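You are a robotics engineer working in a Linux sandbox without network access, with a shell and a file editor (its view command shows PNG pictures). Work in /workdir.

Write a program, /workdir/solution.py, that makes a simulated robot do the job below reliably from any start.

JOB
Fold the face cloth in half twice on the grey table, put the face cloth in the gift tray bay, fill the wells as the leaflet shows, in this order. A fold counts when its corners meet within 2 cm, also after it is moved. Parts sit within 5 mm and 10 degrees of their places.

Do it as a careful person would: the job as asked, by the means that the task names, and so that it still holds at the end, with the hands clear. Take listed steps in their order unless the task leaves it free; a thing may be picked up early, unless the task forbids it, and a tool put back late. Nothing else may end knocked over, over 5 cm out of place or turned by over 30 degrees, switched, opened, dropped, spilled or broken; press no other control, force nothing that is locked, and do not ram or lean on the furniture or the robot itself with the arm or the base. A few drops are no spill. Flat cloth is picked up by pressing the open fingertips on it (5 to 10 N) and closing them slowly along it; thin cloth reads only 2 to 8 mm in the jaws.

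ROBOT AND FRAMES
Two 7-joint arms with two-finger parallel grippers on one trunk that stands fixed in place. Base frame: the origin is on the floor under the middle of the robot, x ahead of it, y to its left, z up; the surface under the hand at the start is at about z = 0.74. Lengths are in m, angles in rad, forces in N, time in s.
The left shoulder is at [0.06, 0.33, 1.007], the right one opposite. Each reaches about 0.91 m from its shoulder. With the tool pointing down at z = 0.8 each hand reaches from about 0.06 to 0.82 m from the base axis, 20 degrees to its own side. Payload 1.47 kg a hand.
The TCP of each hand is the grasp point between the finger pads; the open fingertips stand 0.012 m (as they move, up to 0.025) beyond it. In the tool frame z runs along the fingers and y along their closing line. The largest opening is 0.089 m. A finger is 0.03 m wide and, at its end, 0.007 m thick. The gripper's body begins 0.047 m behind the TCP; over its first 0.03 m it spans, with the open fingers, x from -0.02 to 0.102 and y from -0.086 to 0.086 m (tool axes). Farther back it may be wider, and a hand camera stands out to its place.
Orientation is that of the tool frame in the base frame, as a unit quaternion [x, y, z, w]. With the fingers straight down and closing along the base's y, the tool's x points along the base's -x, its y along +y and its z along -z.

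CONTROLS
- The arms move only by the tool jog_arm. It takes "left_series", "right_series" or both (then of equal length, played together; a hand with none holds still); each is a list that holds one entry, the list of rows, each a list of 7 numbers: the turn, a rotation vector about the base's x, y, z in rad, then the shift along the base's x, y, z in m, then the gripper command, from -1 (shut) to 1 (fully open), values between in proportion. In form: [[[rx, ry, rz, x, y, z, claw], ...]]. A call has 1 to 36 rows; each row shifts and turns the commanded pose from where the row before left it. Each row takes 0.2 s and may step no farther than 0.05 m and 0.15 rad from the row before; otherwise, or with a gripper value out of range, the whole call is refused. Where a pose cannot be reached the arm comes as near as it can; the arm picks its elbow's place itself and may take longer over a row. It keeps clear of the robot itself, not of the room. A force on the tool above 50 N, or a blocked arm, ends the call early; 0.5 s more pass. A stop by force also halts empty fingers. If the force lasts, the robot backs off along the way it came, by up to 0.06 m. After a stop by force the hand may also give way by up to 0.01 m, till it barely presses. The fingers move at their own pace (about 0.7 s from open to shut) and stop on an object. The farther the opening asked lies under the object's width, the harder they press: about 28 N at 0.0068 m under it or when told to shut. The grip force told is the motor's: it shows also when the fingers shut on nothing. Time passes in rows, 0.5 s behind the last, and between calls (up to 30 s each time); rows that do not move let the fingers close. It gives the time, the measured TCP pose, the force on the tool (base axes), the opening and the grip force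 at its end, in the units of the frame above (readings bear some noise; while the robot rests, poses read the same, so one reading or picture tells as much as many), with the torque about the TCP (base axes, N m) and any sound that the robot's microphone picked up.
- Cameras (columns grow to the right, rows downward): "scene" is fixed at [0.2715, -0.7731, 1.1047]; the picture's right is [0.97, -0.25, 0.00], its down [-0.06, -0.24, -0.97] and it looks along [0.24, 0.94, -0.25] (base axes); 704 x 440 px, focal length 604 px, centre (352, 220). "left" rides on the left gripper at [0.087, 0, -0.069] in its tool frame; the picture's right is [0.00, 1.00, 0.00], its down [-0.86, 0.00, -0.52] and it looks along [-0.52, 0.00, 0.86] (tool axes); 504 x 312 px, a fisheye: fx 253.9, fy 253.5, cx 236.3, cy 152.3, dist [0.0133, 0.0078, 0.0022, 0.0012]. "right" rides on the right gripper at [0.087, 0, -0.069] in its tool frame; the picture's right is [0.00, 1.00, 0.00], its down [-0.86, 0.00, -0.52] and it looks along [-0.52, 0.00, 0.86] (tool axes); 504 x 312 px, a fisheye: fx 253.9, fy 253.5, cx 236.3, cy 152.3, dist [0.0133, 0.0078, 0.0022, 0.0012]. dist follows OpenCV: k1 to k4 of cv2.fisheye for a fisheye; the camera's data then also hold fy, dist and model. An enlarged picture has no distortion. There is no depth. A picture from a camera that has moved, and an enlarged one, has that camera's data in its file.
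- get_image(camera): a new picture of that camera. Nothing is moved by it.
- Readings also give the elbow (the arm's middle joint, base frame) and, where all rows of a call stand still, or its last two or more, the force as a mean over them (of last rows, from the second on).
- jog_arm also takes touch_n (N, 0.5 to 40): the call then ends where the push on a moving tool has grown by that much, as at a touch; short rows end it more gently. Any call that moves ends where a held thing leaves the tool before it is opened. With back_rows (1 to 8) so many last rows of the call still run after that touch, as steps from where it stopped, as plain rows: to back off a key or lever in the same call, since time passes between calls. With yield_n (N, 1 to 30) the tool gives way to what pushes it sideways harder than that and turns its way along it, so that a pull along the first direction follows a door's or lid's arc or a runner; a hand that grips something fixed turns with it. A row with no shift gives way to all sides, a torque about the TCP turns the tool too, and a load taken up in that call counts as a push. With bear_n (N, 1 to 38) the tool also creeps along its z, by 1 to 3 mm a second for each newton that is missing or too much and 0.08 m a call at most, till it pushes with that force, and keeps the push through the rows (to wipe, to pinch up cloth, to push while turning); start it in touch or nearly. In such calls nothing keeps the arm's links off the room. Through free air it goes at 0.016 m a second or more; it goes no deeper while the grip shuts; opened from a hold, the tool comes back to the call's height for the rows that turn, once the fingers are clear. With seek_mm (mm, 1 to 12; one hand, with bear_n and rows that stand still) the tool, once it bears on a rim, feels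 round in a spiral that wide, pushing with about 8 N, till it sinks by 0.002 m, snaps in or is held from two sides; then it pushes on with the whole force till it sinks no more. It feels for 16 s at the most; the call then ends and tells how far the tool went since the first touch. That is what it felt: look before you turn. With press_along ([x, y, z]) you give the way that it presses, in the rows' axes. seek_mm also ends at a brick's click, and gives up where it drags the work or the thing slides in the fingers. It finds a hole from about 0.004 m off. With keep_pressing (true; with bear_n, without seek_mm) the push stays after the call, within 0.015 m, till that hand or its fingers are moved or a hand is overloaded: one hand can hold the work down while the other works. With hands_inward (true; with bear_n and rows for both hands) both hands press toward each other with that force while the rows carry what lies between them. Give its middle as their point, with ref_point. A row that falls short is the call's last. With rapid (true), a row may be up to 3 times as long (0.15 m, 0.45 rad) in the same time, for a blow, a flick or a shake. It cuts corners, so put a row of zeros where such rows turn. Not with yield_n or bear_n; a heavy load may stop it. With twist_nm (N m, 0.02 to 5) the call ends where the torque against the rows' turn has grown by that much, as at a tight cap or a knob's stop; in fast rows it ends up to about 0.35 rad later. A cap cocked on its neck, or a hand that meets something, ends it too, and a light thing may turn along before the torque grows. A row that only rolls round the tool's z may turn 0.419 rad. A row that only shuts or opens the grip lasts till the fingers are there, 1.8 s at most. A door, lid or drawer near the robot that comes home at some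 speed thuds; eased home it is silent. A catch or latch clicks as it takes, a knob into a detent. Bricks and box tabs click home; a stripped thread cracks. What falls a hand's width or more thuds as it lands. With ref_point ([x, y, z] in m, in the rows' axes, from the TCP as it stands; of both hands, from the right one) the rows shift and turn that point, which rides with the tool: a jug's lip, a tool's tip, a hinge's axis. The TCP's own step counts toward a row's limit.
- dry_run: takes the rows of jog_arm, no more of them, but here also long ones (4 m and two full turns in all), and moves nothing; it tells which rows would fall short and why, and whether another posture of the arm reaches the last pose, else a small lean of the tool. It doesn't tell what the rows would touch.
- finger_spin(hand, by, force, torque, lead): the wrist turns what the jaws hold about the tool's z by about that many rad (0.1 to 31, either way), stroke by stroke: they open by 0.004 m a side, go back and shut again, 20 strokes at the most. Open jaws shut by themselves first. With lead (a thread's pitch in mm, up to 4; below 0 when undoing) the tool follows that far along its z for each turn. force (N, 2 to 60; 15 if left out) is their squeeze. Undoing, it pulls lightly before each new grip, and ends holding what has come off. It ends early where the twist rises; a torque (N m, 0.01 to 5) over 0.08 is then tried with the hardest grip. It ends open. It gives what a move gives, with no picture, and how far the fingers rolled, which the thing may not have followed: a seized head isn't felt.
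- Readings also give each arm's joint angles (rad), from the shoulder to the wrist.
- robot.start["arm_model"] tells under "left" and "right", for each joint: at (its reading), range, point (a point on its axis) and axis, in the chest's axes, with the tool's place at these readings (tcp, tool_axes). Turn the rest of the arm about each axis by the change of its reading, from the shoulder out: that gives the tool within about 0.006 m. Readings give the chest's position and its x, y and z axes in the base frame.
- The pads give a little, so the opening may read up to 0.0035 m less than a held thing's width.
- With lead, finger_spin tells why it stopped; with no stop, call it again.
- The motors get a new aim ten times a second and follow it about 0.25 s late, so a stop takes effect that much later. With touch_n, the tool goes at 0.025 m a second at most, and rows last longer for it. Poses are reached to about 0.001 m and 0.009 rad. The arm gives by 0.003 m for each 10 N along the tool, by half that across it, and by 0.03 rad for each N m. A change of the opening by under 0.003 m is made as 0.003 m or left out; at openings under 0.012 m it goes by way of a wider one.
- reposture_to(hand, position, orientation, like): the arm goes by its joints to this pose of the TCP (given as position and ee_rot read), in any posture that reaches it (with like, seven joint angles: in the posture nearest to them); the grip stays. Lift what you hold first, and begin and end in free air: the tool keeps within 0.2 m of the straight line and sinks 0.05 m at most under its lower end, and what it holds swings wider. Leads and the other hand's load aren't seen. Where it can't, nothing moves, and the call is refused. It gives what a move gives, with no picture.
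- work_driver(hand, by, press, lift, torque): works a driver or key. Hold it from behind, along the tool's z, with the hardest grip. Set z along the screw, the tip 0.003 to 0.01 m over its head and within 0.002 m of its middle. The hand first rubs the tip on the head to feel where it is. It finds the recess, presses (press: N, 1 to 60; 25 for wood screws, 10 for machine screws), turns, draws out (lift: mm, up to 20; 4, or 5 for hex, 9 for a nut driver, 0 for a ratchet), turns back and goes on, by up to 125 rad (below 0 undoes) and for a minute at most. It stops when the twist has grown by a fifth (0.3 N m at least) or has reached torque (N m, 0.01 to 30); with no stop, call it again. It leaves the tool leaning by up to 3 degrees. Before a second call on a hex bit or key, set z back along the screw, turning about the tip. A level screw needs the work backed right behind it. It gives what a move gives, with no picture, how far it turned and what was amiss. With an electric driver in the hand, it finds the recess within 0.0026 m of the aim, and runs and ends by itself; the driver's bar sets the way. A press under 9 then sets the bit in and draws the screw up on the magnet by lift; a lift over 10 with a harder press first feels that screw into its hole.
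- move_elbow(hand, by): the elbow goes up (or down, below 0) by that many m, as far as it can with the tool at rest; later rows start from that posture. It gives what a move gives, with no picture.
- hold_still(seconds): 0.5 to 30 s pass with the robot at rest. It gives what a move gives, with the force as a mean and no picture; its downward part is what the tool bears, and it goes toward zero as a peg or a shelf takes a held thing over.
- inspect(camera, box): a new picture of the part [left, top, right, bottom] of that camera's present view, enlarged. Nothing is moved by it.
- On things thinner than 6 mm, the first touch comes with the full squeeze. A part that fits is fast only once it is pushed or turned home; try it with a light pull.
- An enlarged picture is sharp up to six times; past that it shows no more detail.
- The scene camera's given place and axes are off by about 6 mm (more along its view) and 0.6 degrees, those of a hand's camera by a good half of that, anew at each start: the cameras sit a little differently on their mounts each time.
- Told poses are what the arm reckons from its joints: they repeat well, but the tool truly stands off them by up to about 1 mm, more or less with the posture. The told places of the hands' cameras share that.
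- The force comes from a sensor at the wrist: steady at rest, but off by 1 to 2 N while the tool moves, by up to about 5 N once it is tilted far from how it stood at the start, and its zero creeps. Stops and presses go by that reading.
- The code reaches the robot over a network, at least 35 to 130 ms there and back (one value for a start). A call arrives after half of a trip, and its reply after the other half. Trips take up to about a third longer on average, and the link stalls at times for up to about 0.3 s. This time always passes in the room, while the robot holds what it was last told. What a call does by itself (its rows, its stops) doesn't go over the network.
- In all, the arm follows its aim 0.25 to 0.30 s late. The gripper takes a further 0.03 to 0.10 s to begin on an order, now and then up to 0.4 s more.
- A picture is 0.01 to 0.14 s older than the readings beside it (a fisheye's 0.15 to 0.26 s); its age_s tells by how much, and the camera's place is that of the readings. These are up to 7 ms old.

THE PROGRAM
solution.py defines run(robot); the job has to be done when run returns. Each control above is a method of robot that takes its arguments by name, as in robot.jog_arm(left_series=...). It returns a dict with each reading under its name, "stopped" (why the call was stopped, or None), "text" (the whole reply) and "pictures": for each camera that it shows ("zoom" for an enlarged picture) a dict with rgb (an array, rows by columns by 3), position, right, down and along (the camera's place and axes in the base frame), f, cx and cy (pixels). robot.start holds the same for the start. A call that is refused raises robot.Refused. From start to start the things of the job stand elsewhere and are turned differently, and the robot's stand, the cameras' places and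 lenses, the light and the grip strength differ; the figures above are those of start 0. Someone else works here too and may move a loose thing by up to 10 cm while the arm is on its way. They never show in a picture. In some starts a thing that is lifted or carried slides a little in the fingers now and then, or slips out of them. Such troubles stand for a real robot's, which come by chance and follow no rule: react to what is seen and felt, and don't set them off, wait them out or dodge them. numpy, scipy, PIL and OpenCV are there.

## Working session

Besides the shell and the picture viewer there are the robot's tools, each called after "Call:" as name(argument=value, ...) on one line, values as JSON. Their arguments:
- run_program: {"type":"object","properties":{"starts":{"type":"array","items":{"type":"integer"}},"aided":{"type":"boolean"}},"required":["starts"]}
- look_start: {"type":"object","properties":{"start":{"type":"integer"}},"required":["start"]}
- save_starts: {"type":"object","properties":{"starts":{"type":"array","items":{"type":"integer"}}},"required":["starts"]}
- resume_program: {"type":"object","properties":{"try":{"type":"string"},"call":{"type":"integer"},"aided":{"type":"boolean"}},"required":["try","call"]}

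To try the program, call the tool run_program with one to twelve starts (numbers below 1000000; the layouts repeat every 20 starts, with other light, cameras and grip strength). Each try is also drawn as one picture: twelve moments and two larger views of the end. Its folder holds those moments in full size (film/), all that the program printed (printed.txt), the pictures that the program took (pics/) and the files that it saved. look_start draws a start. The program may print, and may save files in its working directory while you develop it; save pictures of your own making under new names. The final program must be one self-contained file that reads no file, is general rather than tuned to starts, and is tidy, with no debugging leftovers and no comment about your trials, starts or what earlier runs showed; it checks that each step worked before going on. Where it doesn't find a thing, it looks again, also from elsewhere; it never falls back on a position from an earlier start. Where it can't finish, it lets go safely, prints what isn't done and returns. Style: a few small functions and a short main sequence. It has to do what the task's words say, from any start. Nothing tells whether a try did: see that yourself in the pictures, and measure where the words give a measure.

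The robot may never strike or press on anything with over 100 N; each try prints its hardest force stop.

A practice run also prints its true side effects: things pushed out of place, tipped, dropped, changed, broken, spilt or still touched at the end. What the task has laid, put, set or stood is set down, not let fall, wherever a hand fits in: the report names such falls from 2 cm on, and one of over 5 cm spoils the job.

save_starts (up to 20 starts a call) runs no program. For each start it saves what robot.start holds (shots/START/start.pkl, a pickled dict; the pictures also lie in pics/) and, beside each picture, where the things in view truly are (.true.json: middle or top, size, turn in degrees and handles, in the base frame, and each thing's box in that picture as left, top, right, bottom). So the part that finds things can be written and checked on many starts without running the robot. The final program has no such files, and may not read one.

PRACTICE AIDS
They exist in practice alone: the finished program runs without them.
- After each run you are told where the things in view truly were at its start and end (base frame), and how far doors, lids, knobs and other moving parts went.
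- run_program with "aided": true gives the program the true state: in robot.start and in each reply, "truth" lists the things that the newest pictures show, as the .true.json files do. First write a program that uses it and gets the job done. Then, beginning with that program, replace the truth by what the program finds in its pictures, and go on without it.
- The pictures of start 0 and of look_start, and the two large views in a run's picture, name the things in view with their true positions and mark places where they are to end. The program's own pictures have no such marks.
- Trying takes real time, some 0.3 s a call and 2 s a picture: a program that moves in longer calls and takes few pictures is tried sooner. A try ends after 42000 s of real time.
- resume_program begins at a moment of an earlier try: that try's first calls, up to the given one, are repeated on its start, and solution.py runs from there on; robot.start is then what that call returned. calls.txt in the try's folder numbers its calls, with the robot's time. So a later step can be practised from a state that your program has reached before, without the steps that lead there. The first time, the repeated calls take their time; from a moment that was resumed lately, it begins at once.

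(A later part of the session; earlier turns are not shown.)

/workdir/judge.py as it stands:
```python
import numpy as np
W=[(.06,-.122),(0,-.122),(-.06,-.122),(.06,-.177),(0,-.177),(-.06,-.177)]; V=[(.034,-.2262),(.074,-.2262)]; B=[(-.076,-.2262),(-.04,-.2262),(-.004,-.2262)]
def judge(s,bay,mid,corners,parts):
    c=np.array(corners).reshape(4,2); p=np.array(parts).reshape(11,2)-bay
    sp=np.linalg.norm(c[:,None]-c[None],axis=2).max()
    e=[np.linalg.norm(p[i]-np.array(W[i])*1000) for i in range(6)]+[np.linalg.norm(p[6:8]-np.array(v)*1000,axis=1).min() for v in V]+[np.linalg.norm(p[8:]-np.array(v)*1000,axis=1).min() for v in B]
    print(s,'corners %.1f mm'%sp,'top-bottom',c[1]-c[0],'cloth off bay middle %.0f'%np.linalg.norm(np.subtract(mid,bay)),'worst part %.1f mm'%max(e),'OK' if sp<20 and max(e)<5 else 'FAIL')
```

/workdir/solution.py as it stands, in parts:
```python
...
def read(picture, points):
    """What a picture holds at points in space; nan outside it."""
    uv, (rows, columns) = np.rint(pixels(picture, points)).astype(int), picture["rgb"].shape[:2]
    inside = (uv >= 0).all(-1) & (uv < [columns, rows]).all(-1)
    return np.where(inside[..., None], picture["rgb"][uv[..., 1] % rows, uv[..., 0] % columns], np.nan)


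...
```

Call:
run_program(starts=[1012,1013,1014,1015,1016,1017,1018,1019], aided=false)

```text
start 1012: the program ran to its end; ended at 530 s after 369 calls; force stops 0; side effects: none; picture: runs/054_start1012/film.png
truly, at the start (base frame, m): face cloth middle [0.56, 0.234, 0.76], its own corners [[0.576, 0.307, 0.743], [0.504, 0.244, 0.743], [0.536, 0.093, 0.743], [0.662, 0.294, 0.744]], 36% lying open; grey table top [0.709, 0.211, 0.74], turned -90.0 degrees; gift tray bay top [0.626, -0.009, 0.744], turned -90.0 degrees; yellow guest soap middle [0.473, 0.093, 0.752], turned 48.0 degrees; orange guest soap middle [0.435, -0.038, 0.752], turned 85.0 degrees; red guest soap middle [0.399, 0.079, 0.752], turned 90.0 degrees; purple guest soap middle [0.446, 0.02, 0.752], turned 174.0 degrees; blue guest soap middle [0.392, -0.149, 0.752], turned -87.0 degrees; green guest soap middle [0.478, -0.152, 0.752], turned 115.0 degrees; bath oil vial middle [0.363, -0.008, 0.774], turned 147.0 degrees; bath oil vial middle [0.445, -0.232, 0.774], turned -108.0 degrees; lip balm stick middle [0.351, 0.077, 0.772], turned -33.0 degrees; lip balm stick middle [0.378, -0.235, 0.772], turned -155.0 degrees; lip balm stick middle [0.362, -0.101, 0.772], turned 166.0 degrees; gift tray middle [0.626, -0.087, 0.752], turned -90.0 degrees; yellow soap strip middle [0.599, -0.336, 0.747], turned -1.0 degrees
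truly, at the end (base frame, m): face cloth middle [0.628, -0.006, 0.757], its own corners [[0.694, 0.052, 0.747], [0.69, 0.056, 0.767], [0.692, 0.067, 0.762], [0.69, 0.063, 0.755]], 27% lying open; grey table top [0.709, 0.211, 0.74], turned -90.0 degrees; gift tray bay top [0.626, -0.009, 0.744], turned -90.0 degrees; yellow guest soap middle [0.687, -0.13, 0.756], turned 58.0 degrees; orange guest soap middle [0.627, -0.131, 0.756], turned 151.0 degrees; red guest soap middle [0.566, -0.131, 0.756], turned 90.0 degrees; purple guest soap middle [0.686, -0.186, 0.756], turned 179.0 degrees; blue guest soap middle [0.626, -0.186, 0.756], turned -61.0 degrees; green guest soap middle [0.566, -0.186, 0.756], turned 151.0 degrees; bath oil vial middle [0.659, -0.236, 0.778], turned 147.0 degrees; bath oil vial middle [0.7, -0.234, 0.778], turned -108.0 degrees; lip balm stick middle [0.621, -0.236, 0.776], turned -32.0 degrees; lip balm stick middle [0.586, -0.235, 0.776], turned -155.0 degrees; lip balm stick middle [0.55, -0.236, 0.776], turned 166.0 degrees; green soap strip middle [0.599, -0.423, 0.747], turned 1.0 degrees; orange soap strip middle [0.599, -0.467, 0.747], turned -1.0 degrees

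start 1013: the program ran to its end; ended at 613 s after 422 calls; force stops 0; side effects: none; picture: runs/054_start1013/film.png
truly, at the start (base frame, m): face cloth middle [0.56, 0.284, 0.76], its own corners [[0.576, 0.357, 0.743], [0.504, 0.294, 0.743], [0.536, 0.143, 0.743], [0.662, 0.344, 0.744]], 36% lying open; grey table top [0.709, 0.261, 0.74], turned -90.0 degrees; gift tray bay top [0.626, 0.041, 0.744], turned -90.0 degrees; yellow guest soap middle [0.483, 0.075, 0.752], turned 84.0 degrees; orange guest soap middle [0.363, 0.208, 0.752], turned -110.0 degrees; red guest soap middle [0.48, 0.154, 0.752], turned -177.0 degrees; purple guest soap middle [0.471, -0.188, 0.752], turned 85.0 degrees; blue guest soap middle [0.372, -0.054, 0.752], turned 46.0 degrees; green guest soap middle [0.439, -0.129, 0.752], turned -6.0 degrees; bath oil vial middle [0.416, 0.051, 0.774], turned 6.0 degrees; bath oil vial middle [0.491, -0.106, 0.774], turned -74.0 degrees; lip balm stick middle [0.498, -0.02, 0.772], turned -96.0 degrees; lip balm stick middle [0.365, 0.124, 0.772], turned -110.0 degrees; lip balm stick middle [0.383, -0.128, 0.772], turned -68.0 degrees; yellow soap strip middle [0.599, -0.286, 0.747], turned -1.0 degrees; gift tray middle [0.626, -0.037, 0.752], turned -90.0 degrees
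truly, at the end (base frame, m): face cloth middle [0.628, 0.042, 0.757], its own corners [[0.696, 0.1, 0.749], [0.689, 0.103, 0.766], [0.691, 0.115, 0.762], [0.691, 0.109, 0.755]], 26% lying open; grey table top [0.709, 0.261, 0.74], turned -90.0 degrees; gift tray bay top [0.628, 0.041, 0.744], turned -90.0 degrees; yellow guest soap middle [0.688, -0.08, 0.756], turned 82.0 degrees; orange guest soap middle [0.629, -0.08, 0.756], turned -119.0 degrees; red guest soap middle [0.569, -0.082, 0.756], turned 174.0 degrees; purple guest soap middle [0.689, -0.137, 0.756], turned 179.0 degrees; blue guest soap middle [0.628, -0.136, 0.756], turned 92.0 degrees; green guest soap middle [0.569, -0.137, 0.756], turned 5.0 degrees; bath oil vial middle [0.663, -0.184, 0.778], turned 5.0 degrees; bath oil vial middle [0.704, -0.185, 0.778], turned -78.0 degrees; lip balm stick middle [0.624, -0.186, 0.776], turned -96.0 degrees; lip balm stick middle [0.553, -0.185, 0.776], turned -110.0 degrees; lip balm stick middle [0.589, -0.185, 0.776], turned -68.0 degrees; orange soap strip middle [0.599, -0.417, 0.747], turned -1.0 degrees; blue soap strip middle [0.599, -0.46, 0.747], turned 0.0 degrees
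A carried part slipped out or met something.
A part does not stand on the table (purple); looking for it.

start 1014: the program ran to its end; ended at 843 s after 586 calls; force stops 0; side effects: none; picture: runs/054_start1014/film.png
truly, at the start (base frame, m): face cloth middle [0.553, 0.189, 0.772], its own corners [[0.578, 0.255, 0.743], [0.504, 0.194, 0.743], [0.539, 0.093, 0.743], [0.658, 0.201, 0.747]], 25% lying open; grey table top [0.709, 0.161, 0.74], turned -90.0 degrees; gift tray bay top [0.626, -0.059, 0.744], turned -90.0 degrees; yellow guest soap middle [0.476, -0.069, 0.752], turned 111.0 degrees; orange guest soap middle [0.39, -0.091, 0.752], turned 90.0 degrees; red guest soap middle [0.445, 0.015, 0.752], turned -143.0 degrees; purple guest soap middle [0.483, -0.287, 0.752], turned 118.0 degrees; blue guest soap middle [0.391, -0.21, 0.752], turned -103.0 degrees; green guest soap middle [0.451, -0.157, 0.752], turned 92.0 degrees; bath oil vial middle [0.366, -0.035, 0.774], turned -174.0 degrees; bath oil vial middle [0.407, -0.265, 0.774], turned -51.0 degrees; lip balm stick middle [0.393, 0.009, 0.772], turned 87.0 degrees; lip balm stick middle [0.466, -0.233, 0.772], turned -18.0 degrees; yellow soap strip middle [0.599, -0.386, 0.747], turned -1.0 degrees; gift tray middle [0.626, -0.137, 0.752], turned -90.0 degrees; purple soap strip middle [0.599, -0.43, 0.747], turned 0.0 degrees
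truly, at the end (base frame, m): face cloth middle [0.629, -0.052, 0.756], its own corners [[0.698, 0.013, 0.752], [0.683, 0.02, 0.765], [0.693, 0.002, 0.765], [0.7, 0.01, 0.747]], 27% lying open; grey table top [0.709, 0.161, 0.74], turned -90.0 degrees; gift tray bay top [0.627, -0.059, 0.744], turned -90.0 degrees; yellow guest soap middle [0.688, -0.181, 0.756], turned 92.0 degrees; orange guest soap middle [0.628, -0.182, 0.756], turned -8.0 degrees; red guest soap middle [0.567, -0.182, 0.756], turned -153.0 degrees; purple guest soap middle [0.688, -0.237, 0.756], turned 88.0 degrees; blue guest soap middle [0.628, -0.236, 0.756], turned -87.0 degrees; green guest soap middle [0.567, -0.236, 0.756], turned 91.0 degrees; bath oil vial middle [0.662, -0.284, 0.778], turned 175.0 degrees; bath oil vial middle [0.701, -0.284, 0.778], turned -27.0 degrees; lip balm stick middle [0.552, -0.286, 0.776], turned 87.0 degrees; lip balm stick middle [0.624, -0.285, 0.776], turned 125.0 degrees; lip balm stick middle [0.588, -0.286, 0.776], turned -28.0 degrees; purple soap strip middle [0.599, -0.43, 0.747], turned 0.0 degrees; green soap strip middle [0.599, -0.473, 0.747], turned 1.0 degrees
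A part does not stand on the table (balm); looking for it.
A carried part slipped out or met something.

start 1015: the program ran to its end; ended at 486 s after 325 calls; force stops 0; side effects: none; picture: runs/054_start1015/film.png
truly, at the start (base frame, m): face cloth middle [0.56, 0.284, 0.76], its own corners [[0.576, 0.357, 0.743], [0.504, 0.294, 0.743], [0.536, 0.143, 0.743], [0.662, 0.344, 0.744]], 36% lying open; grey table top [0.709, 0.261, 0.74], turned -90.0 degrees; gift tray bay top [0.626, 0.041, 0.744], turned -90.0 degrees; yellow guest soap middle [0.436, 0.114, 0.752], turned -92.0 degrees; orange guest soap middle [0.381, 0.009, 0.752], turned 97.0 degrees; red guest soap middle [0.373, 0.128, 0.752], turned -113.0 degrees; purple guest soap middle [0.439, -0.138, 0.752], turned -89.0 degrees; blue guest soap middle [0.476, -0.201, 0.752], turned -173.0 degrees; green guest soap middle [0.418, -0.078, 0.752], turned 107.0 degrees; bath oil vial middle [0.416, 0.06, 0.774], turned -106.0 degrees; bath oil vial middle [0.368, -0.139, 0.774], turned -1.0 degrees; lip balm stick middle [0.487, 0.057, 0.772], turned 60.0 degrees; lip balm stick middle [0.363, -0.044, 0.772], turned 47.0 degrees; lip balm stick middle [0.455, 0.016, 0.772], turned 103.0 degrees; yellow soap strip middle [0.599, -0.286, 0.747], turned -1.0 degrees; gift tray middle [0.626, -0.037, 0.752], turned -90.0 degrees
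truly, at the end (base frame, m): face cloth middle [0.628, 0.04, 0.756], its own corners [[0.695, 0.099, 0.748], [0.686, 0.101, 0.767], [0.69, 0.113, 0.763], [0.693, 0.108, 0.757]], 26% lying open; grey table top [0.709, 0.261, 0.74], turned -90.0 degrees; gift tray bay top [0.627, 0.041, 0.744], turned -90.0 degrees; yellow guest soap middle [0.689, -0.081, 0.756], turned -173.0 degrees; orange guest soap middle [0.629, -0.082, 0.756], turned 62.0 degrees; red guest soap middle [0.567, -0.082, 0.756], turned -118.0 degrees; purple guest soap middle [0.689, -0.136, 0.756], turned -89.0 degrees; blue guest soap middle [0.629, -0.137, 0.756], turned -178.0 degrees; green guest soap middle [0.568, -0.137, 0.756], turned 177.0 degrees; bath oil vial middle [0.663, -0.184, 0.778], turned -107.0 degrees; bath oil vial middle [0.701, -0.185, 0.778], turned -1.0 degrees; lip balm stick middle [0.588, -0.185, 0.776], turned 61.0 degrees; lip balm stick middle [0.553, -0.186, 0.776], turned 47.0 degrees; lip balm stick middle [0.624, -0.185, 0.776], turned 98.0 degrees; orange soap strip middle [0.599, -0.417, 0.747], turned -1.0 degrees; blue soap strip middle [0.599, -0.46, 0.747], turned 0.0 degrees

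start 1016: the program ran to its end; ended at 471 s after 329 calls; force stops 0; side effects: none; picture: runs/054_start1016/film.png
truly, at the start (base frame, m): face cloth middle [0.51, 0.334, 0.76], its own corners [[0.526, 0.407, 0.743], [0.454, 0.344, 0.743], [0.486, 0.193, 0.743], [0.612, 0.394, 0.744]], 36% lying open; grey table top [0.659, 0.311, 0.74], turned -90.0 degrees; gift tray bay top [0.576, 0.091, 0.744], turned -90.0 degrees; yellow guest soap middle [0.423, 0.162, 0.752], turned -26.0 degrees; orange guest soap middle [0.419, 0.073, 0.752], turned 154.0 degrees; red guest soap middle [0.346, 0.123, 0.752], turned 100.0 degrees; purple guest soap middle [0.43, -0.136, 0.752], turned 94.0 degrees; blue guest soap middle [0.327, -0.055, 0.752], turned -40.0 degrees; green guest soap middle [0.329, -0.128, 0.752], turned -83.0 degrees; bath oil vial middle [0.3, 0.176, 0.774], turned -123.0 degrees; bath oil vial middle [0.441, -0.059, 0.774], turned -50.0 degrees; lip balm stick middle [0.385, -0.019, 0.772], turned 168.0 degrees; lip balm stick middle [0.363, 0.037, 0.772], turned -24.0 degrees; lip balm stick middle [0.313, 0.002, 0.772], turned -119.0 degrees; yellow soap strip middle [0.549, -0.236, 0.747], turned -1.0 degrees; purple soap strip middle [0.549, -0.28, 0.747], turned 0.0 degrees
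truly, at the end (base frame, m): face cloth middle [0.577, 0.094, 0.756], its own corners [[0.645, 0.153, 0.748], [0.639, 0.151, 0.768], [0.64, 0.165, 0.764], [0.643, 0.16, 0.758]], 26% lying open; grey table top [0.659, 0.311, 0.74], turned -90.0 degrees; gift tray bay top [0.576, 0.091, 0.744], turned -90.0 degrees; yellow guest soap middle [0.637, -0.031, 0.756], turned -31.0 degrees; orange guest soap middle [0.576, -0.03, 0.756], turned 150.0 degrees; red guest soap middle [0.517, -0.031, 0.756], turned 120.0 degrees; purple guest soap middle [0.637, -0.086, 0.756], turned 59.0 degrees; blue guest soap middle [0.578, -0.087, 0.756], turned -89.0 degrees; green guest soap middle [0.518, -0.086, 0.756], turned -88.0 degrees; bath oil vial middle [0.612, -0.134, 0.778], turned -123.0 degrees; bath oil vial middle [0.651, -0.136, 0.778], turned -50.0 degrees; lip balm stick middle [0.572, -0.135, 0.776], turned 168.0 degrees; lip balm stick middle [0.536, -0.135, 0.776], turned -23.0 degrees; lip balm stick middle [0.501, -0.136, 0.776], turned -119.0 degrees; blue soap strip middle [0.549, -0.41, 0.747], turned 0.0 degrees; red soap strip middle [0.549, -0.454, 0.747], turned 1.0 degrees

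start 1017: the program ran to its end; ended at 522 s after 336 calls; force stops 0; side effects: none; picture: runs/054_start1017/film.png
truly, at the start (base frame, m): face cloth middle [0.56, 0.284, 0.76], its own corners [[0.576, 0.357, 0.743], [0.504, 0.294, 0.743], [0.536, 0.142, 0.743], [0.662, 0.344, 0.744]], 36% lying open; grey table top [0.709, 0.261, 0.74], turned -90.0 degrees; gift tray bay top [0.626, 0.04, 0.744], turned -90.0 degrees; yellow guest soap middle [0.457, 0.049, 0.752], turned -14.0 degrees; orange guest soap middle [0.399, -0.017, 0.752], turned 73.0 degrees; red guest soap middle [0.456, 0.125, 0.752], turned -89.0 degrees; purple guest soap middle [0.479, -0.158, 0.752], turned 81.0 degrees; blue guest soap middle [0.414, -0.154, 0.752], turned -7.0 degrees; green guest soap middle [0.462, -0.073, 0.752], turned 99.0 degrees; bath oil vial middle [0.36, 0.206, 0.774], turned 57.0 degrees; bath oil vial middle [0.461, -0.006, 0.774], turned -83.0 degrees; lip balm stick middle [0.347, 0.019, 0.772], turned -81.0 degrees; lip balm stick middle [0.387, -0.072, 0.772], turned -65.0 degrees; lip balm stick middle [0.401, 0.093, 0.772], turned 159.0 degrees; gift tray middle [0.626, -0.037, 0.752], turned -90.0 degrees; yellow soap strip middle [0.599, -0.286, 0.747], turned -1.0 degrees
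truly, at the end (base frame, m): face cloth middle [0.626, 0.043, 0.756], its own corners [[0.688, 0.109, 0.749], [0.689, 0.101, 0.767], [0.689, 0.114, 0.763], [0.686, 0.115, 0.757]], 26% lying open; grey table top [0.709, 0.261, 0.74], turned -90.0 degrees; gift tray bay top [0.626, 0.041, 0.744], turned -90.0 degrees; yellow guest soap middle [0.686, -0.081, 0.756], turned 31.0 degrees; orange guest soap middle [0.625, -0.082, 0.756], turned 117.0 degrees; red guest soap middle [0.566, -0.082, 0.756], turned -89.0 degrees; purple guest soap middle [0.685, -0.137, 0.756], turned 92.0 degrees; blue guest soap middle [0.626, -0.137, 0.756], turned 4.0 degrees; green guest soap middle [0.567, -0.137, 0.756], turned 60.0 degrees; bath oil vial middle [0.661, -0.185, 0.778], turned 51.0 degrees; bath oil vial middle [0.7, -0.186, 0.778], turned -84.0 degrees; lip balm stick middle [0.587, -0.185, 0.776], turned -81.0 degrees; lip balm stick middle [0.623, -0.185, 0.776], turned -64.0 degrees; lip balm stick middle [0.551, -0.186, 0.776], turned 160.0 degrees; orange soap strip middle [0.599, -0.417, 0.747], turned -1.0 degrees; blue soap strip middle [0.599, -0.46, 0.747], turned 0.0 degrees

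start 1018: the program ran to its end; ended at 527 s after 370 calls; force stops 0; side effects: none; picture: runs/054_start1018/film.png
truly, at the start (base frame, m): face cloth middle [0.56, 0.334, 0.76], its own corners [[0.576, 0.407, 0.743], [0.504, 0.344, 0.743], [0.536, 0.193, 0.743], [0.662, 0.394, 0.744]], 36% lying open; grey table top [0.709, 0.311, 0.74], turned -90.0 degrees; gift tray bay top [0.626, 0.091, 0.744], turned -90.0 degrees; yellow guest soap middle [0.472, 0.128, 0.752], turned -129.0 degrees; orange guest soap middle [0.379, 0.057, 0.752], turned -59.0 degrees; red guest soap middle [0.378, 0.182, 0.752], turned 89.0 degrees; purple guest soap middle [0.451, -0.14, 0.752], turned -117.0 degrees; blue guest soap middle [0.434, -0.07, 0.752], turned -180.0 degrees; green guest soap middle [0.447, -0.007, 0.752], turned -47.0 degrees; bath oil vial middle [0.405, 0.122, 0.774], turned -147.0 degrees; bath oil vial middle [0.375, -0.002, 0.774], turned 105.0 degrees; lip balm stick middle [0.359, -0.089, 0.772], turned -5.0 degrees; lip balm stick middle [0.468, 0.18, 0.772], turned 84.0 degrees; lip balm stick middle [0.381, -0.044, 0.772], turned 85.0 degrees; yellow soap strip middle [0.599, -0.236, 0.747], turned -1.0 degrees; purple soap strip middle [0.599, -0.28, 0.747], turned 0.0 degrees
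truly, at the end (base frame, m): face cloth middle [0.626, 0.095, 0.757], its own corners [[0.694, 0.152, 0.748], [0.69, 0.155, 0.767], [0.688, 0.169, 0.761], [0.687, 0.161, 0.755]], 27% lying open; grey table top [0.709, 0.311, 0.74], turned -90.0 degrees; gift tray bay top [0.628, 0.092, 0.744], turned -90.0 degrees; yellow guest soap middle [0.689, -0.03, 0.756], turned -149.0 degrees; orange guest soap middle [0.629, -0.03, 0.756], turned -118.0 degrees; red guest soap middle [0.567, -0.03, 0.756], turned 90.0 degrees; purple guest soap middle [0.688, -0.085, 0.756], turned -121.0 degrees; blue guest soap middle [0.627, -0.085, 0.756], turned -151.0 degrees; green guest soap middle [0.569, -0.086, 0.756], turned -93.0 degrees; bath oil vial middle [0.661, -0.134, 0.778], turned -149.0 degrees; bath oil vial middle [0.701, -0.134, 0.778], turned 159.0 degrees; lip balm stick middle [0.589, -0.136, 0.776], turned -5.0 degrees; lip balm stick middle [0.553, -0.136, 0.776], turned 84.0 degrees; lip balm stick middle [0.625, -0.135, 0.776], turned 65.0 degrees; blue soap strip middle [0.599, -0.41, 0.747], turned 0.0 degrees; red soap strip middle [0.599, -0.454, 0.747], turned 1.0 degrees

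start 1019: the program ran to its end; ended at 631 s after 416 calls; force stops 0; side effects: none; picture: runs/054_start1019/film.png
truly, at the start (base frame, m): face cloth middle [0.56, 0.334, 0.76], its own corners [[0.576, 0.407, 0.743], [0.504, 0.344, 0.743], [0.536, 0.192, 0.743], [0.662, 0.394, 0.744]], 36% lying open; grey table top [0.709, 0.311, 0.74], turned -90.0 degrees; gift tray bay top [0.626, 0.09, 0.744], turned -90.0 degrees; yellow guest soap middle [0.464, 0.094, 0.752], turned 76.0 degrees; orange guest soap middle [0.403, 0.067, 0.752], turned 85.0 degrees; red guest soap middle [0.362, 0.191, 0.752], turned -151.0 degrees; purple guest soap middle [0.487, -0.084, 0.752], turned 104.0 degrees; blue guest soap middle [0.343, -0.005, 0.752], turned 61.0 degrees; green guest soap middle [0.427, -0.013, 0.752], turned 97.0 degrees; bath oil vial middle [0.379, 0.122, 0.774], turned 147.0 degrees; bath oil vial middle [0.364, -0.104, 0.774], turned 82.0 degrees; lip balm stick middle [0.451, 0.15, 0.772], turned -87.0 degrees; lip balm stick middle [0.476, 0.302, 0.772], turned -79.0 degrees; lip balm stick middle [0.458, 0.202, 0.772], turned -67.0 degrees; gift tray middle [0.626, 0.013, 0.752], turned -90.0 degrees; yellow soap strip middle [0.599, -0.236, 0.747], turned -1.0 degrees
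truly, at the end (base frame, m): face cloth middle [0.623, 0.101, 0.756], its own corners [[0.682, 0.169, 0.747], [0.683, 0.162, 0.767], [0.684, 0.176, 0.762], [0.683, 0.175, 0.753]], 26% lying open; grey table top [0.709, 0.311, 0.74], turned -90.0 degrees; gift tray bay top [0.626, 0.091, 0.744], turned -90.0 degrees; yellow guest soap middle [0.685, -0.031, 0.756], turned 121.0 degrees; orange guest soap middle [0.625, -0.032, 0.756], turned 150.0 degrees; red guest soap middle [0.567, -0.032, 0.756], turned -118.0 degrees; purple guest soap middle [0.686, -0.088, 0.756], turned 120.0 degrees; blue guest soap middle [0.626, -0.087, 0.756], turned 61.0 degrees; green guest soap middle [0.567, -0.086, 0.756], turned 28.0 degrees; bath oil vial middle [0.66, -0.135, 0.778], turned 147.0 degrees; bath oil vial middle [0.701, -0.136, 0.778], turned 82.0 degrees; lip balm stick middle [0.551, -0.137, 0.776], turned -87.0 degrees; lip balm stick middle [0.621, -0.135, 0.776], turned -131.0 degrees; lip balm stick middle [0.587, -0.136, 0.776], turned -64.0 degrees; blue soap strip middle [0.599, -0.41, 0.747], turned 0.0 degrees; red soap strip middle [0.599, -0.454, 0.747], turned 1.0 degrees
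A carried part slipped out or met something.
A part does not stand on the table (green); looking for it.
```

```bash
cd /workdir; cmp solution.py final_053.py && echo same; cat > j054.py <<'E'
from judge import judge
import numpy as np
R={
1012:((626,-9),(628,-6),[694,52,747,690,56,767,692,67,762,690,63,755],[687,-130,627,-131,566,-131,686,-186,626,-186,566,-186,659,-236,700,-234,621,-236,586,-235,550,-236]),
1013:((628,41),(628,42),[696,100,749,689,103,766,691,115,762,691,109,755],[688,-80,629,-80,569,-82,689,-137,628,-136,569,-137,663,-184,704,-185,624,-186,553,-185,589,-185]),
1014:((627,-59),(629,-52),[698,13,752,683,20,765,693,2,765,700,10,747],[688,-181,628,-182,567,-182,688,-237,628,-236,567,-236,662,-284,701,-284,552,-286,624,-285,588,-286]),
1015:((627,41),(628,40),[695,99,748,686,101,767,690,113,763,693,108,757],[689,-81,629,-82,567,-82,689,-136,629,-137,568,-137,663,-184,701,-185,588,-185,553,-186,624,-185]),
1016:((576,91),(577,94),[645,153,748,639,151,768,640,165,764,643,160,758],[637,-31,576,-30,517,-31,637,-86,578,-87,518,-86,612,-134,651,-136,572,-135,536,-135,501,-136]),
1017:((626,41),(626,43),[688,109,749,689,101,767,689,114,763,686,115,757],[686,-81,625,-82,566,-82,685,-137,626,-137,567,-137,661,-185,700,-186,587,-185,623,-185,551,-186]),
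1018:((628,92),(626,95),[694,152,748,690,155,767,688,169,761,687,161,755],[689,-30,629,-30,567,-30,688,-85,627,-85,569,-86,661,-134,701,-134,589,-136,553,-136,625,-135]),
1019:((626,91),(623,101),[682,169,747,683,162,767,684,176,762,683,175,753],[685,-31,625,-32,567,-32,686,-88,626,-87,567,-86,660,-135,701,-136,551,-137,621,-135,587,-136]),
}
for s,(bay,mid,c,p) in R.items():
    c=np.array(c).reshape(4,3)
    judge(s,bay,mid,c[:,:2].ravel(),p)
    print('    3D pairs', np.round(np.linalg.norm(c[:,None]-c[None],axis=2)[np.triu_indices(4,1)],1))
E
python j054.py
```

```text
same
1012 corners 15.1 mm top-bottom [-4  4] cloth off bay middle 4 worst part 1.4 mm OK
    3D pairs [20.8 21.3 14.2 12.2 13.9  8.3]
1013 corners 15.8 mm top-bottom [-7  3] cloth off bay middle 1 worst part 2.0 mm OK
    3D pairs [18.6 20.5 11.9 12.8 12.7  9.2]
1014 corners 20.6 mm top-bottom [-15   7] cloth off bay middle 7 worst part 1.6 mm FAIL
    3D pairs [21.  17.7  6.2 20.6 26.7 20.9]
1015 corners 14.9 mm top-bottom [-9  2] cloth off bay middle 1 worst part 2.3 mm OK
    3D pairs [21.1 21.1 12.9 13.3 14.1  8.4]
1016 corners 14.0 mm top-bottom [-6 -2] cloth off bay middle 3 worst part 2.3 mm OK
    3D pairs [21.  20.6 12.4 14.6 14.   8.4]
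1017 corners 14.3 mm top-bottom [ 1 -8] cloth off bay middle 2 worst part 1.4 mm OK
    3D pairs [19.7 14.9 10.2 13.6 17.5  6.8]
1018 corners 18.0 mm top-bottom [-4  3] cloth off bay middle 4 worst part 2.1 mm OK
    3D pairs [19.6 22.2 13.4 15.4 13.7 10. ]
1019 corners 14.0 mm top-bottom [ 1 -7] cloth off bay middle 10 worst part 2.1 mm OK
    3D pairs [21.2 16.7  8.5 14.9 19.1  9.1]
```

View /workdir/runs/054_start1014/film.png

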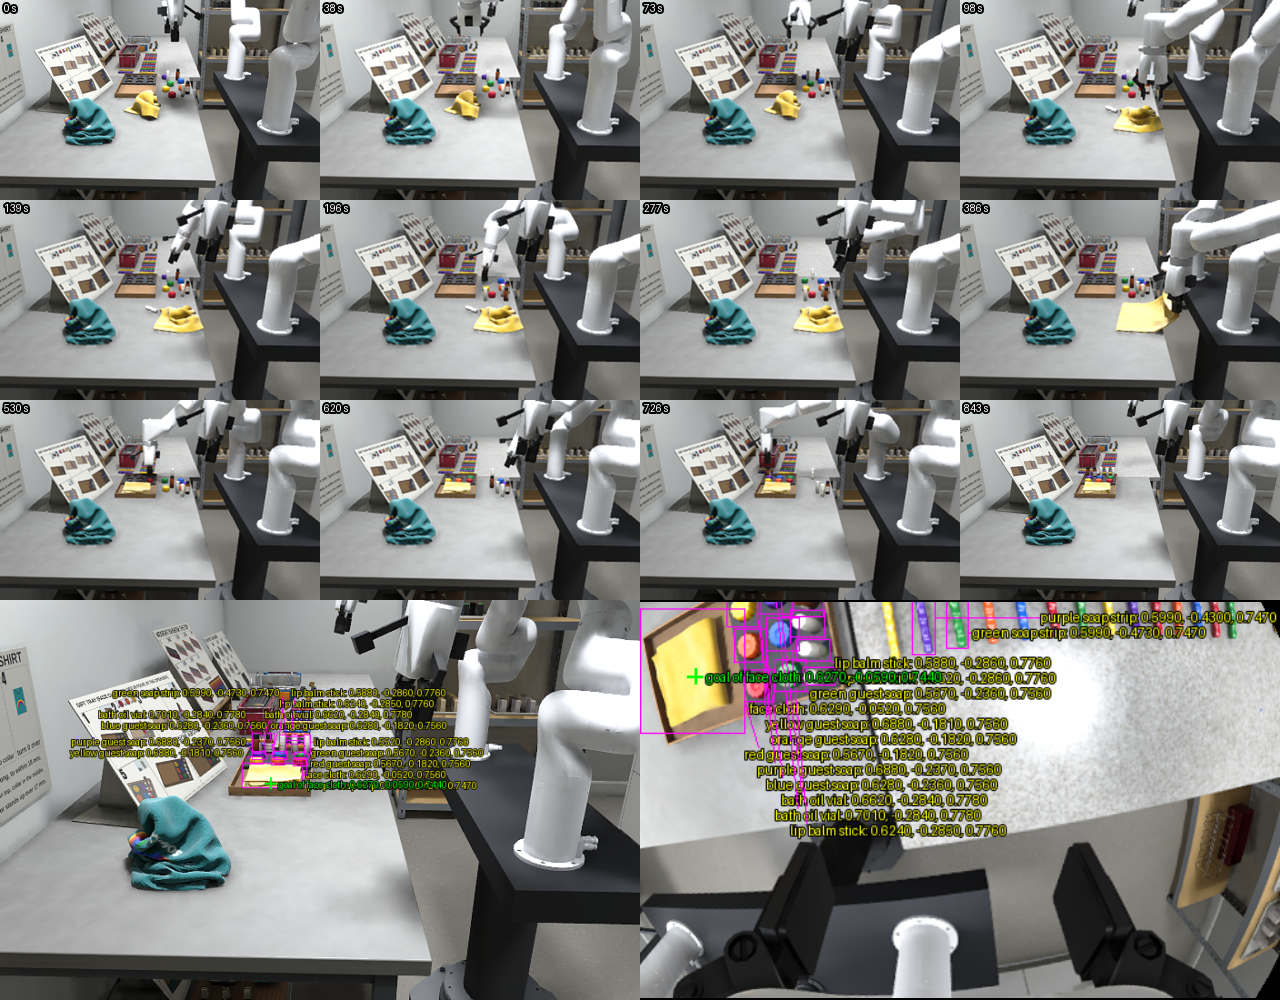

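View /workdir/runs/054_start1013/film.png

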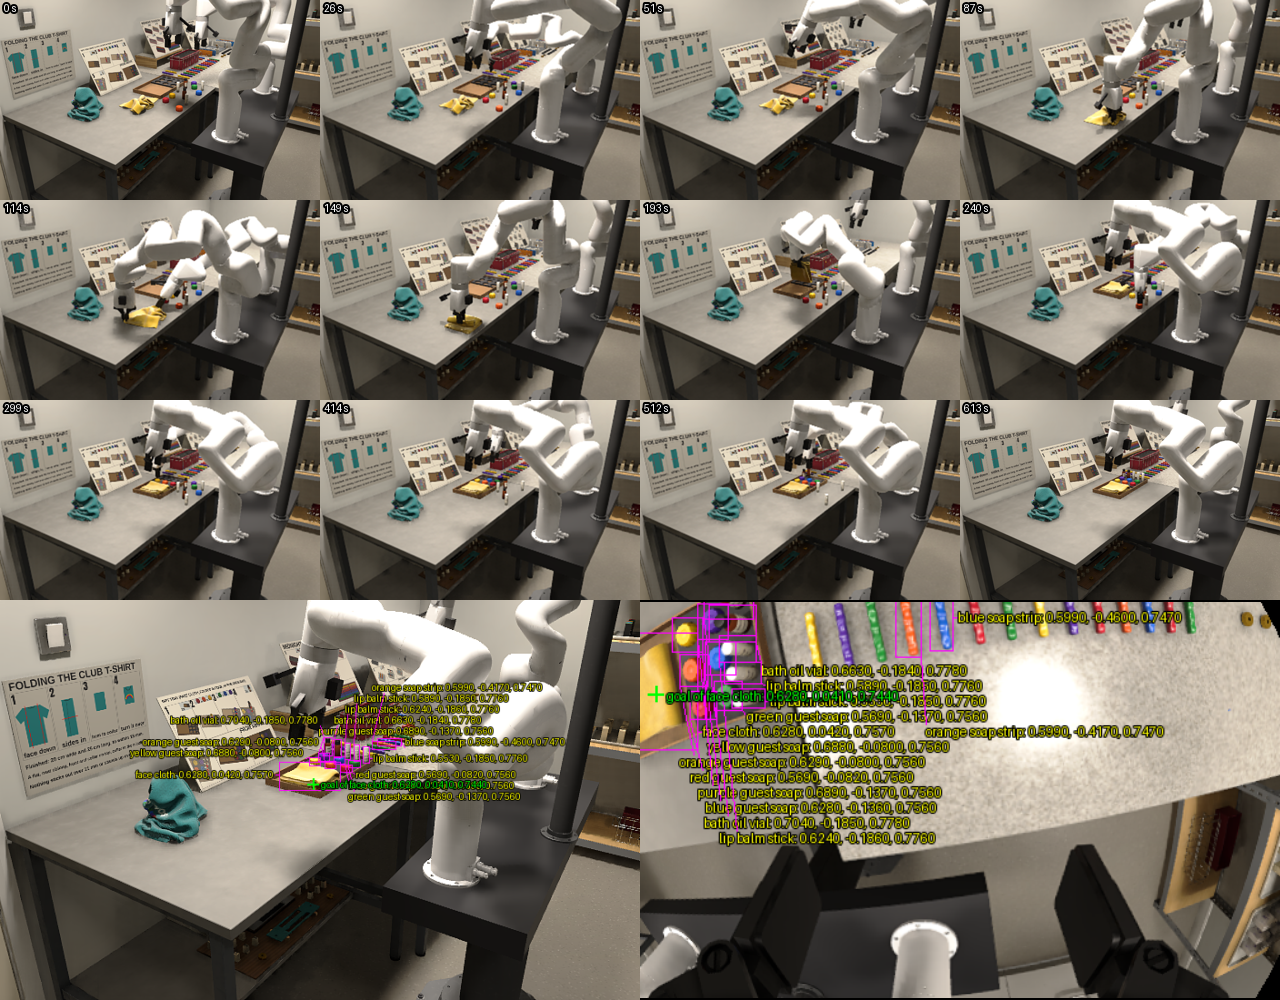

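View /workdir/runs/054_start1019/film.png

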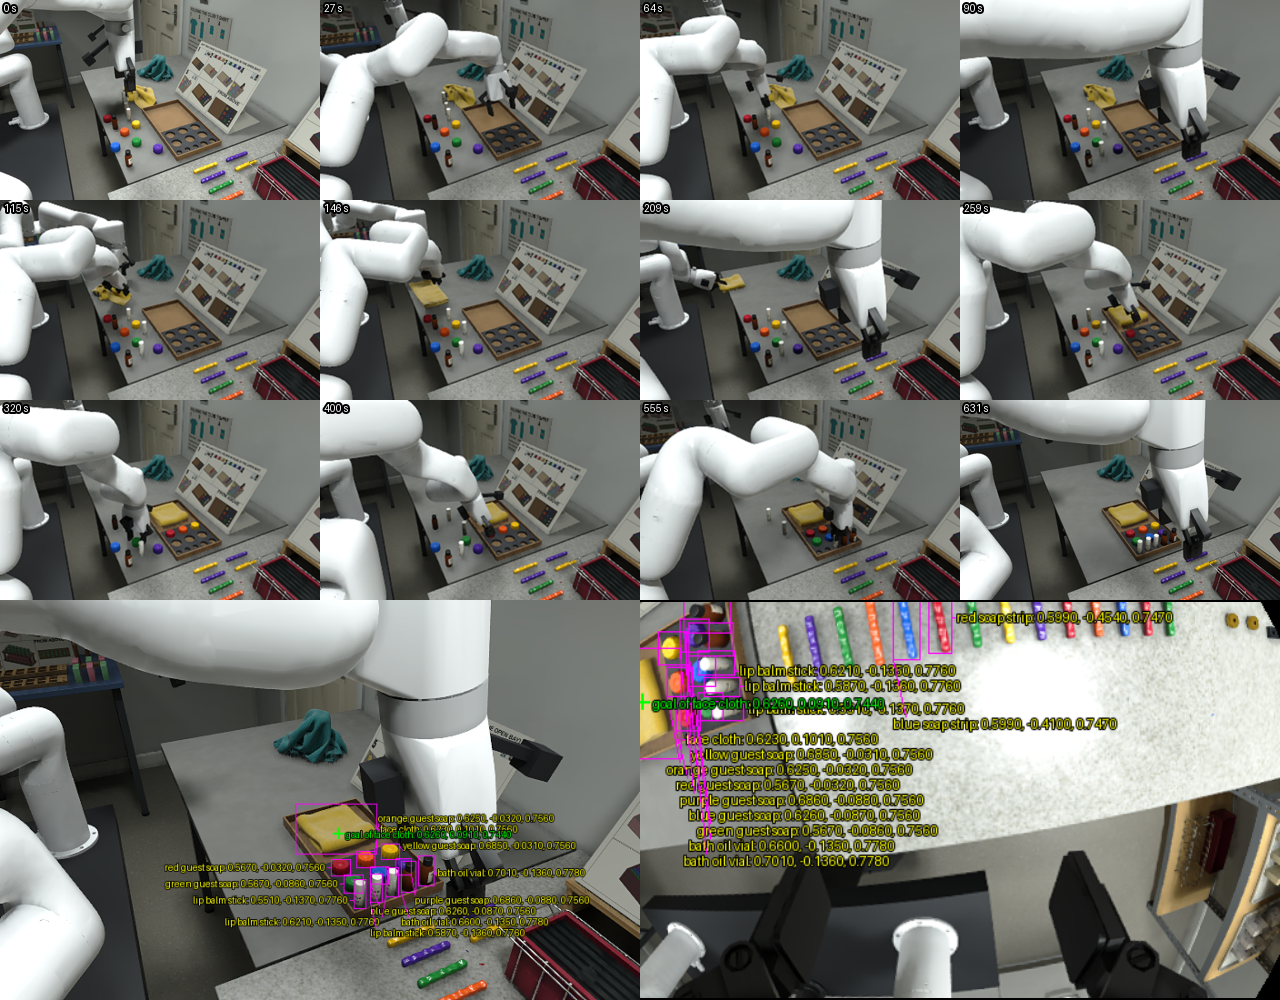

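```bash
cd /workdir; python -c "import ast;ast.parse(open('solution.py').read());print('parses')"; grep -nE "^(import|from) " solution.py; grep -nEi "open\(|truth|pickle|\.true|imwrite|np\.save|np\.load|debug|trial|run0" solution.py; grep -n "print(" solution.py; cat src/z_main.py; for s in 1000 1004; do echo "== $s"; grep -niE "thud|left the tool|slip" runs/053_start$s/calls.txt | cut -c1-220 | head -5; done; for s in 1013 1014 1019; do echo "== $s"; grep -niE "thud|left the tool|slip" runs/054_start$s/calls.txt | cut -c1-220| head -5; done
```

```text
parses
5:from collections import namedtuple
6:from contextlib import suppress
7:from itertools import permutations, product
9:import cv2
10:import numpy as np
11:from scipy.ndimage import gaussian_filter1d, maximum_filter1d
12:from scipy.optimize import least_squares
13:from scipy.spatial import KDTree
14:from scipy.spatial.transform import Rotation
716:        print("A carried part slipped out or met something.")
1162:        print(f"A part does not stand on the table ({kind}); looking for it.")
1653:        print(f"{step.__name__}: {trouble}")
1676:        return print("Not done: nothing was begun, as the table could not be surveyed.")
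1678:        print("Not done: the face cloth does not lie folded in the bay.")
1682:            print(f"Not done: a well lacks its part ({well.kind}).")


# ---------------------------------------------------------------- the job

PATIENCE = 2400  # s; after that no more is spent on mishaps


def let_go_safely(arms):
    """Lowers what the hands hold till it rests, opens them and lifts them clear."""
    for hand in SHOULDER:
        if arms.asked[hand] == 0:
            arms.move({hand: [Via(at_height(arms.pose(hand)[0][:2], TABLE + 0.035))]}, touch_n=3)
            release(arms, [hand], max(0.04, arms.width(hand) + 0.01))
    for hand in SHOULDER:
        tcp, _ = arms.pose(hand)
        arms.move({hand: [Via(at_height(tcp[:2], max(tcp[2], TABLE + 0.2)))]})
    for hand, rest in REST.items():
        arms.move({hand: [arms.halfway(hand, rest), rest]})
        if not arms.arrived(hand, rest):
            with suppress(Trouble):
                arms.reposture(hand, rest)


def attempt(arms, step, *arguments):
    """Runs a step. If it runs into trouble of any kind, says so, lets go safely and gives None."""
    try:
        return step(*arguments)
    except Exception as trouble:
        print(f"{step.__name__}: {trouble}")
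        let_go_safely(arms)
        return None


def fill_wells(scene):
    """Fills the wells in the leaflet's order, tidying up after each mishap, and checks them all at the end."""
    failures = dict.fromkeys(WELLS, 0)
    for _ in range(3):
        for well in WELLS:
            while well not in scene.filled and failures[well] < 5 and not attempt(scene.arms, fill, scene, well):
                failures[well] += 1
                if scene.arms.now["time"] < PATIENCE:
                    attempt(scene.arms, tidy_up, scene)
        attempt(scene.arms, scene.note_wells)
        if len(scene.filled) == len(WELLS):
            return


def run(robot):
    arms = Arms(robot)
    scene = attempt(arms, Scene, arms) or attempt(arms, Scene, arms)
    if scene is None:
        return print("Not done: nothing was begun, as the table could not be surveyed.")
    if not any(attempt(arms, cloth_into_bay, scene) for _ in range(2)):
        print("Not done: the face cloth does not lie folded in the bay.")
    fill_wells(scene)
    for well in WELLS:
        if well not in scene.filled:
            print(f"Not done: a well lacks its part ({well.kind}).")
    let_go_safely(arms)
== 1000
== 1004
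== 1013
== 1014
== 1019
```

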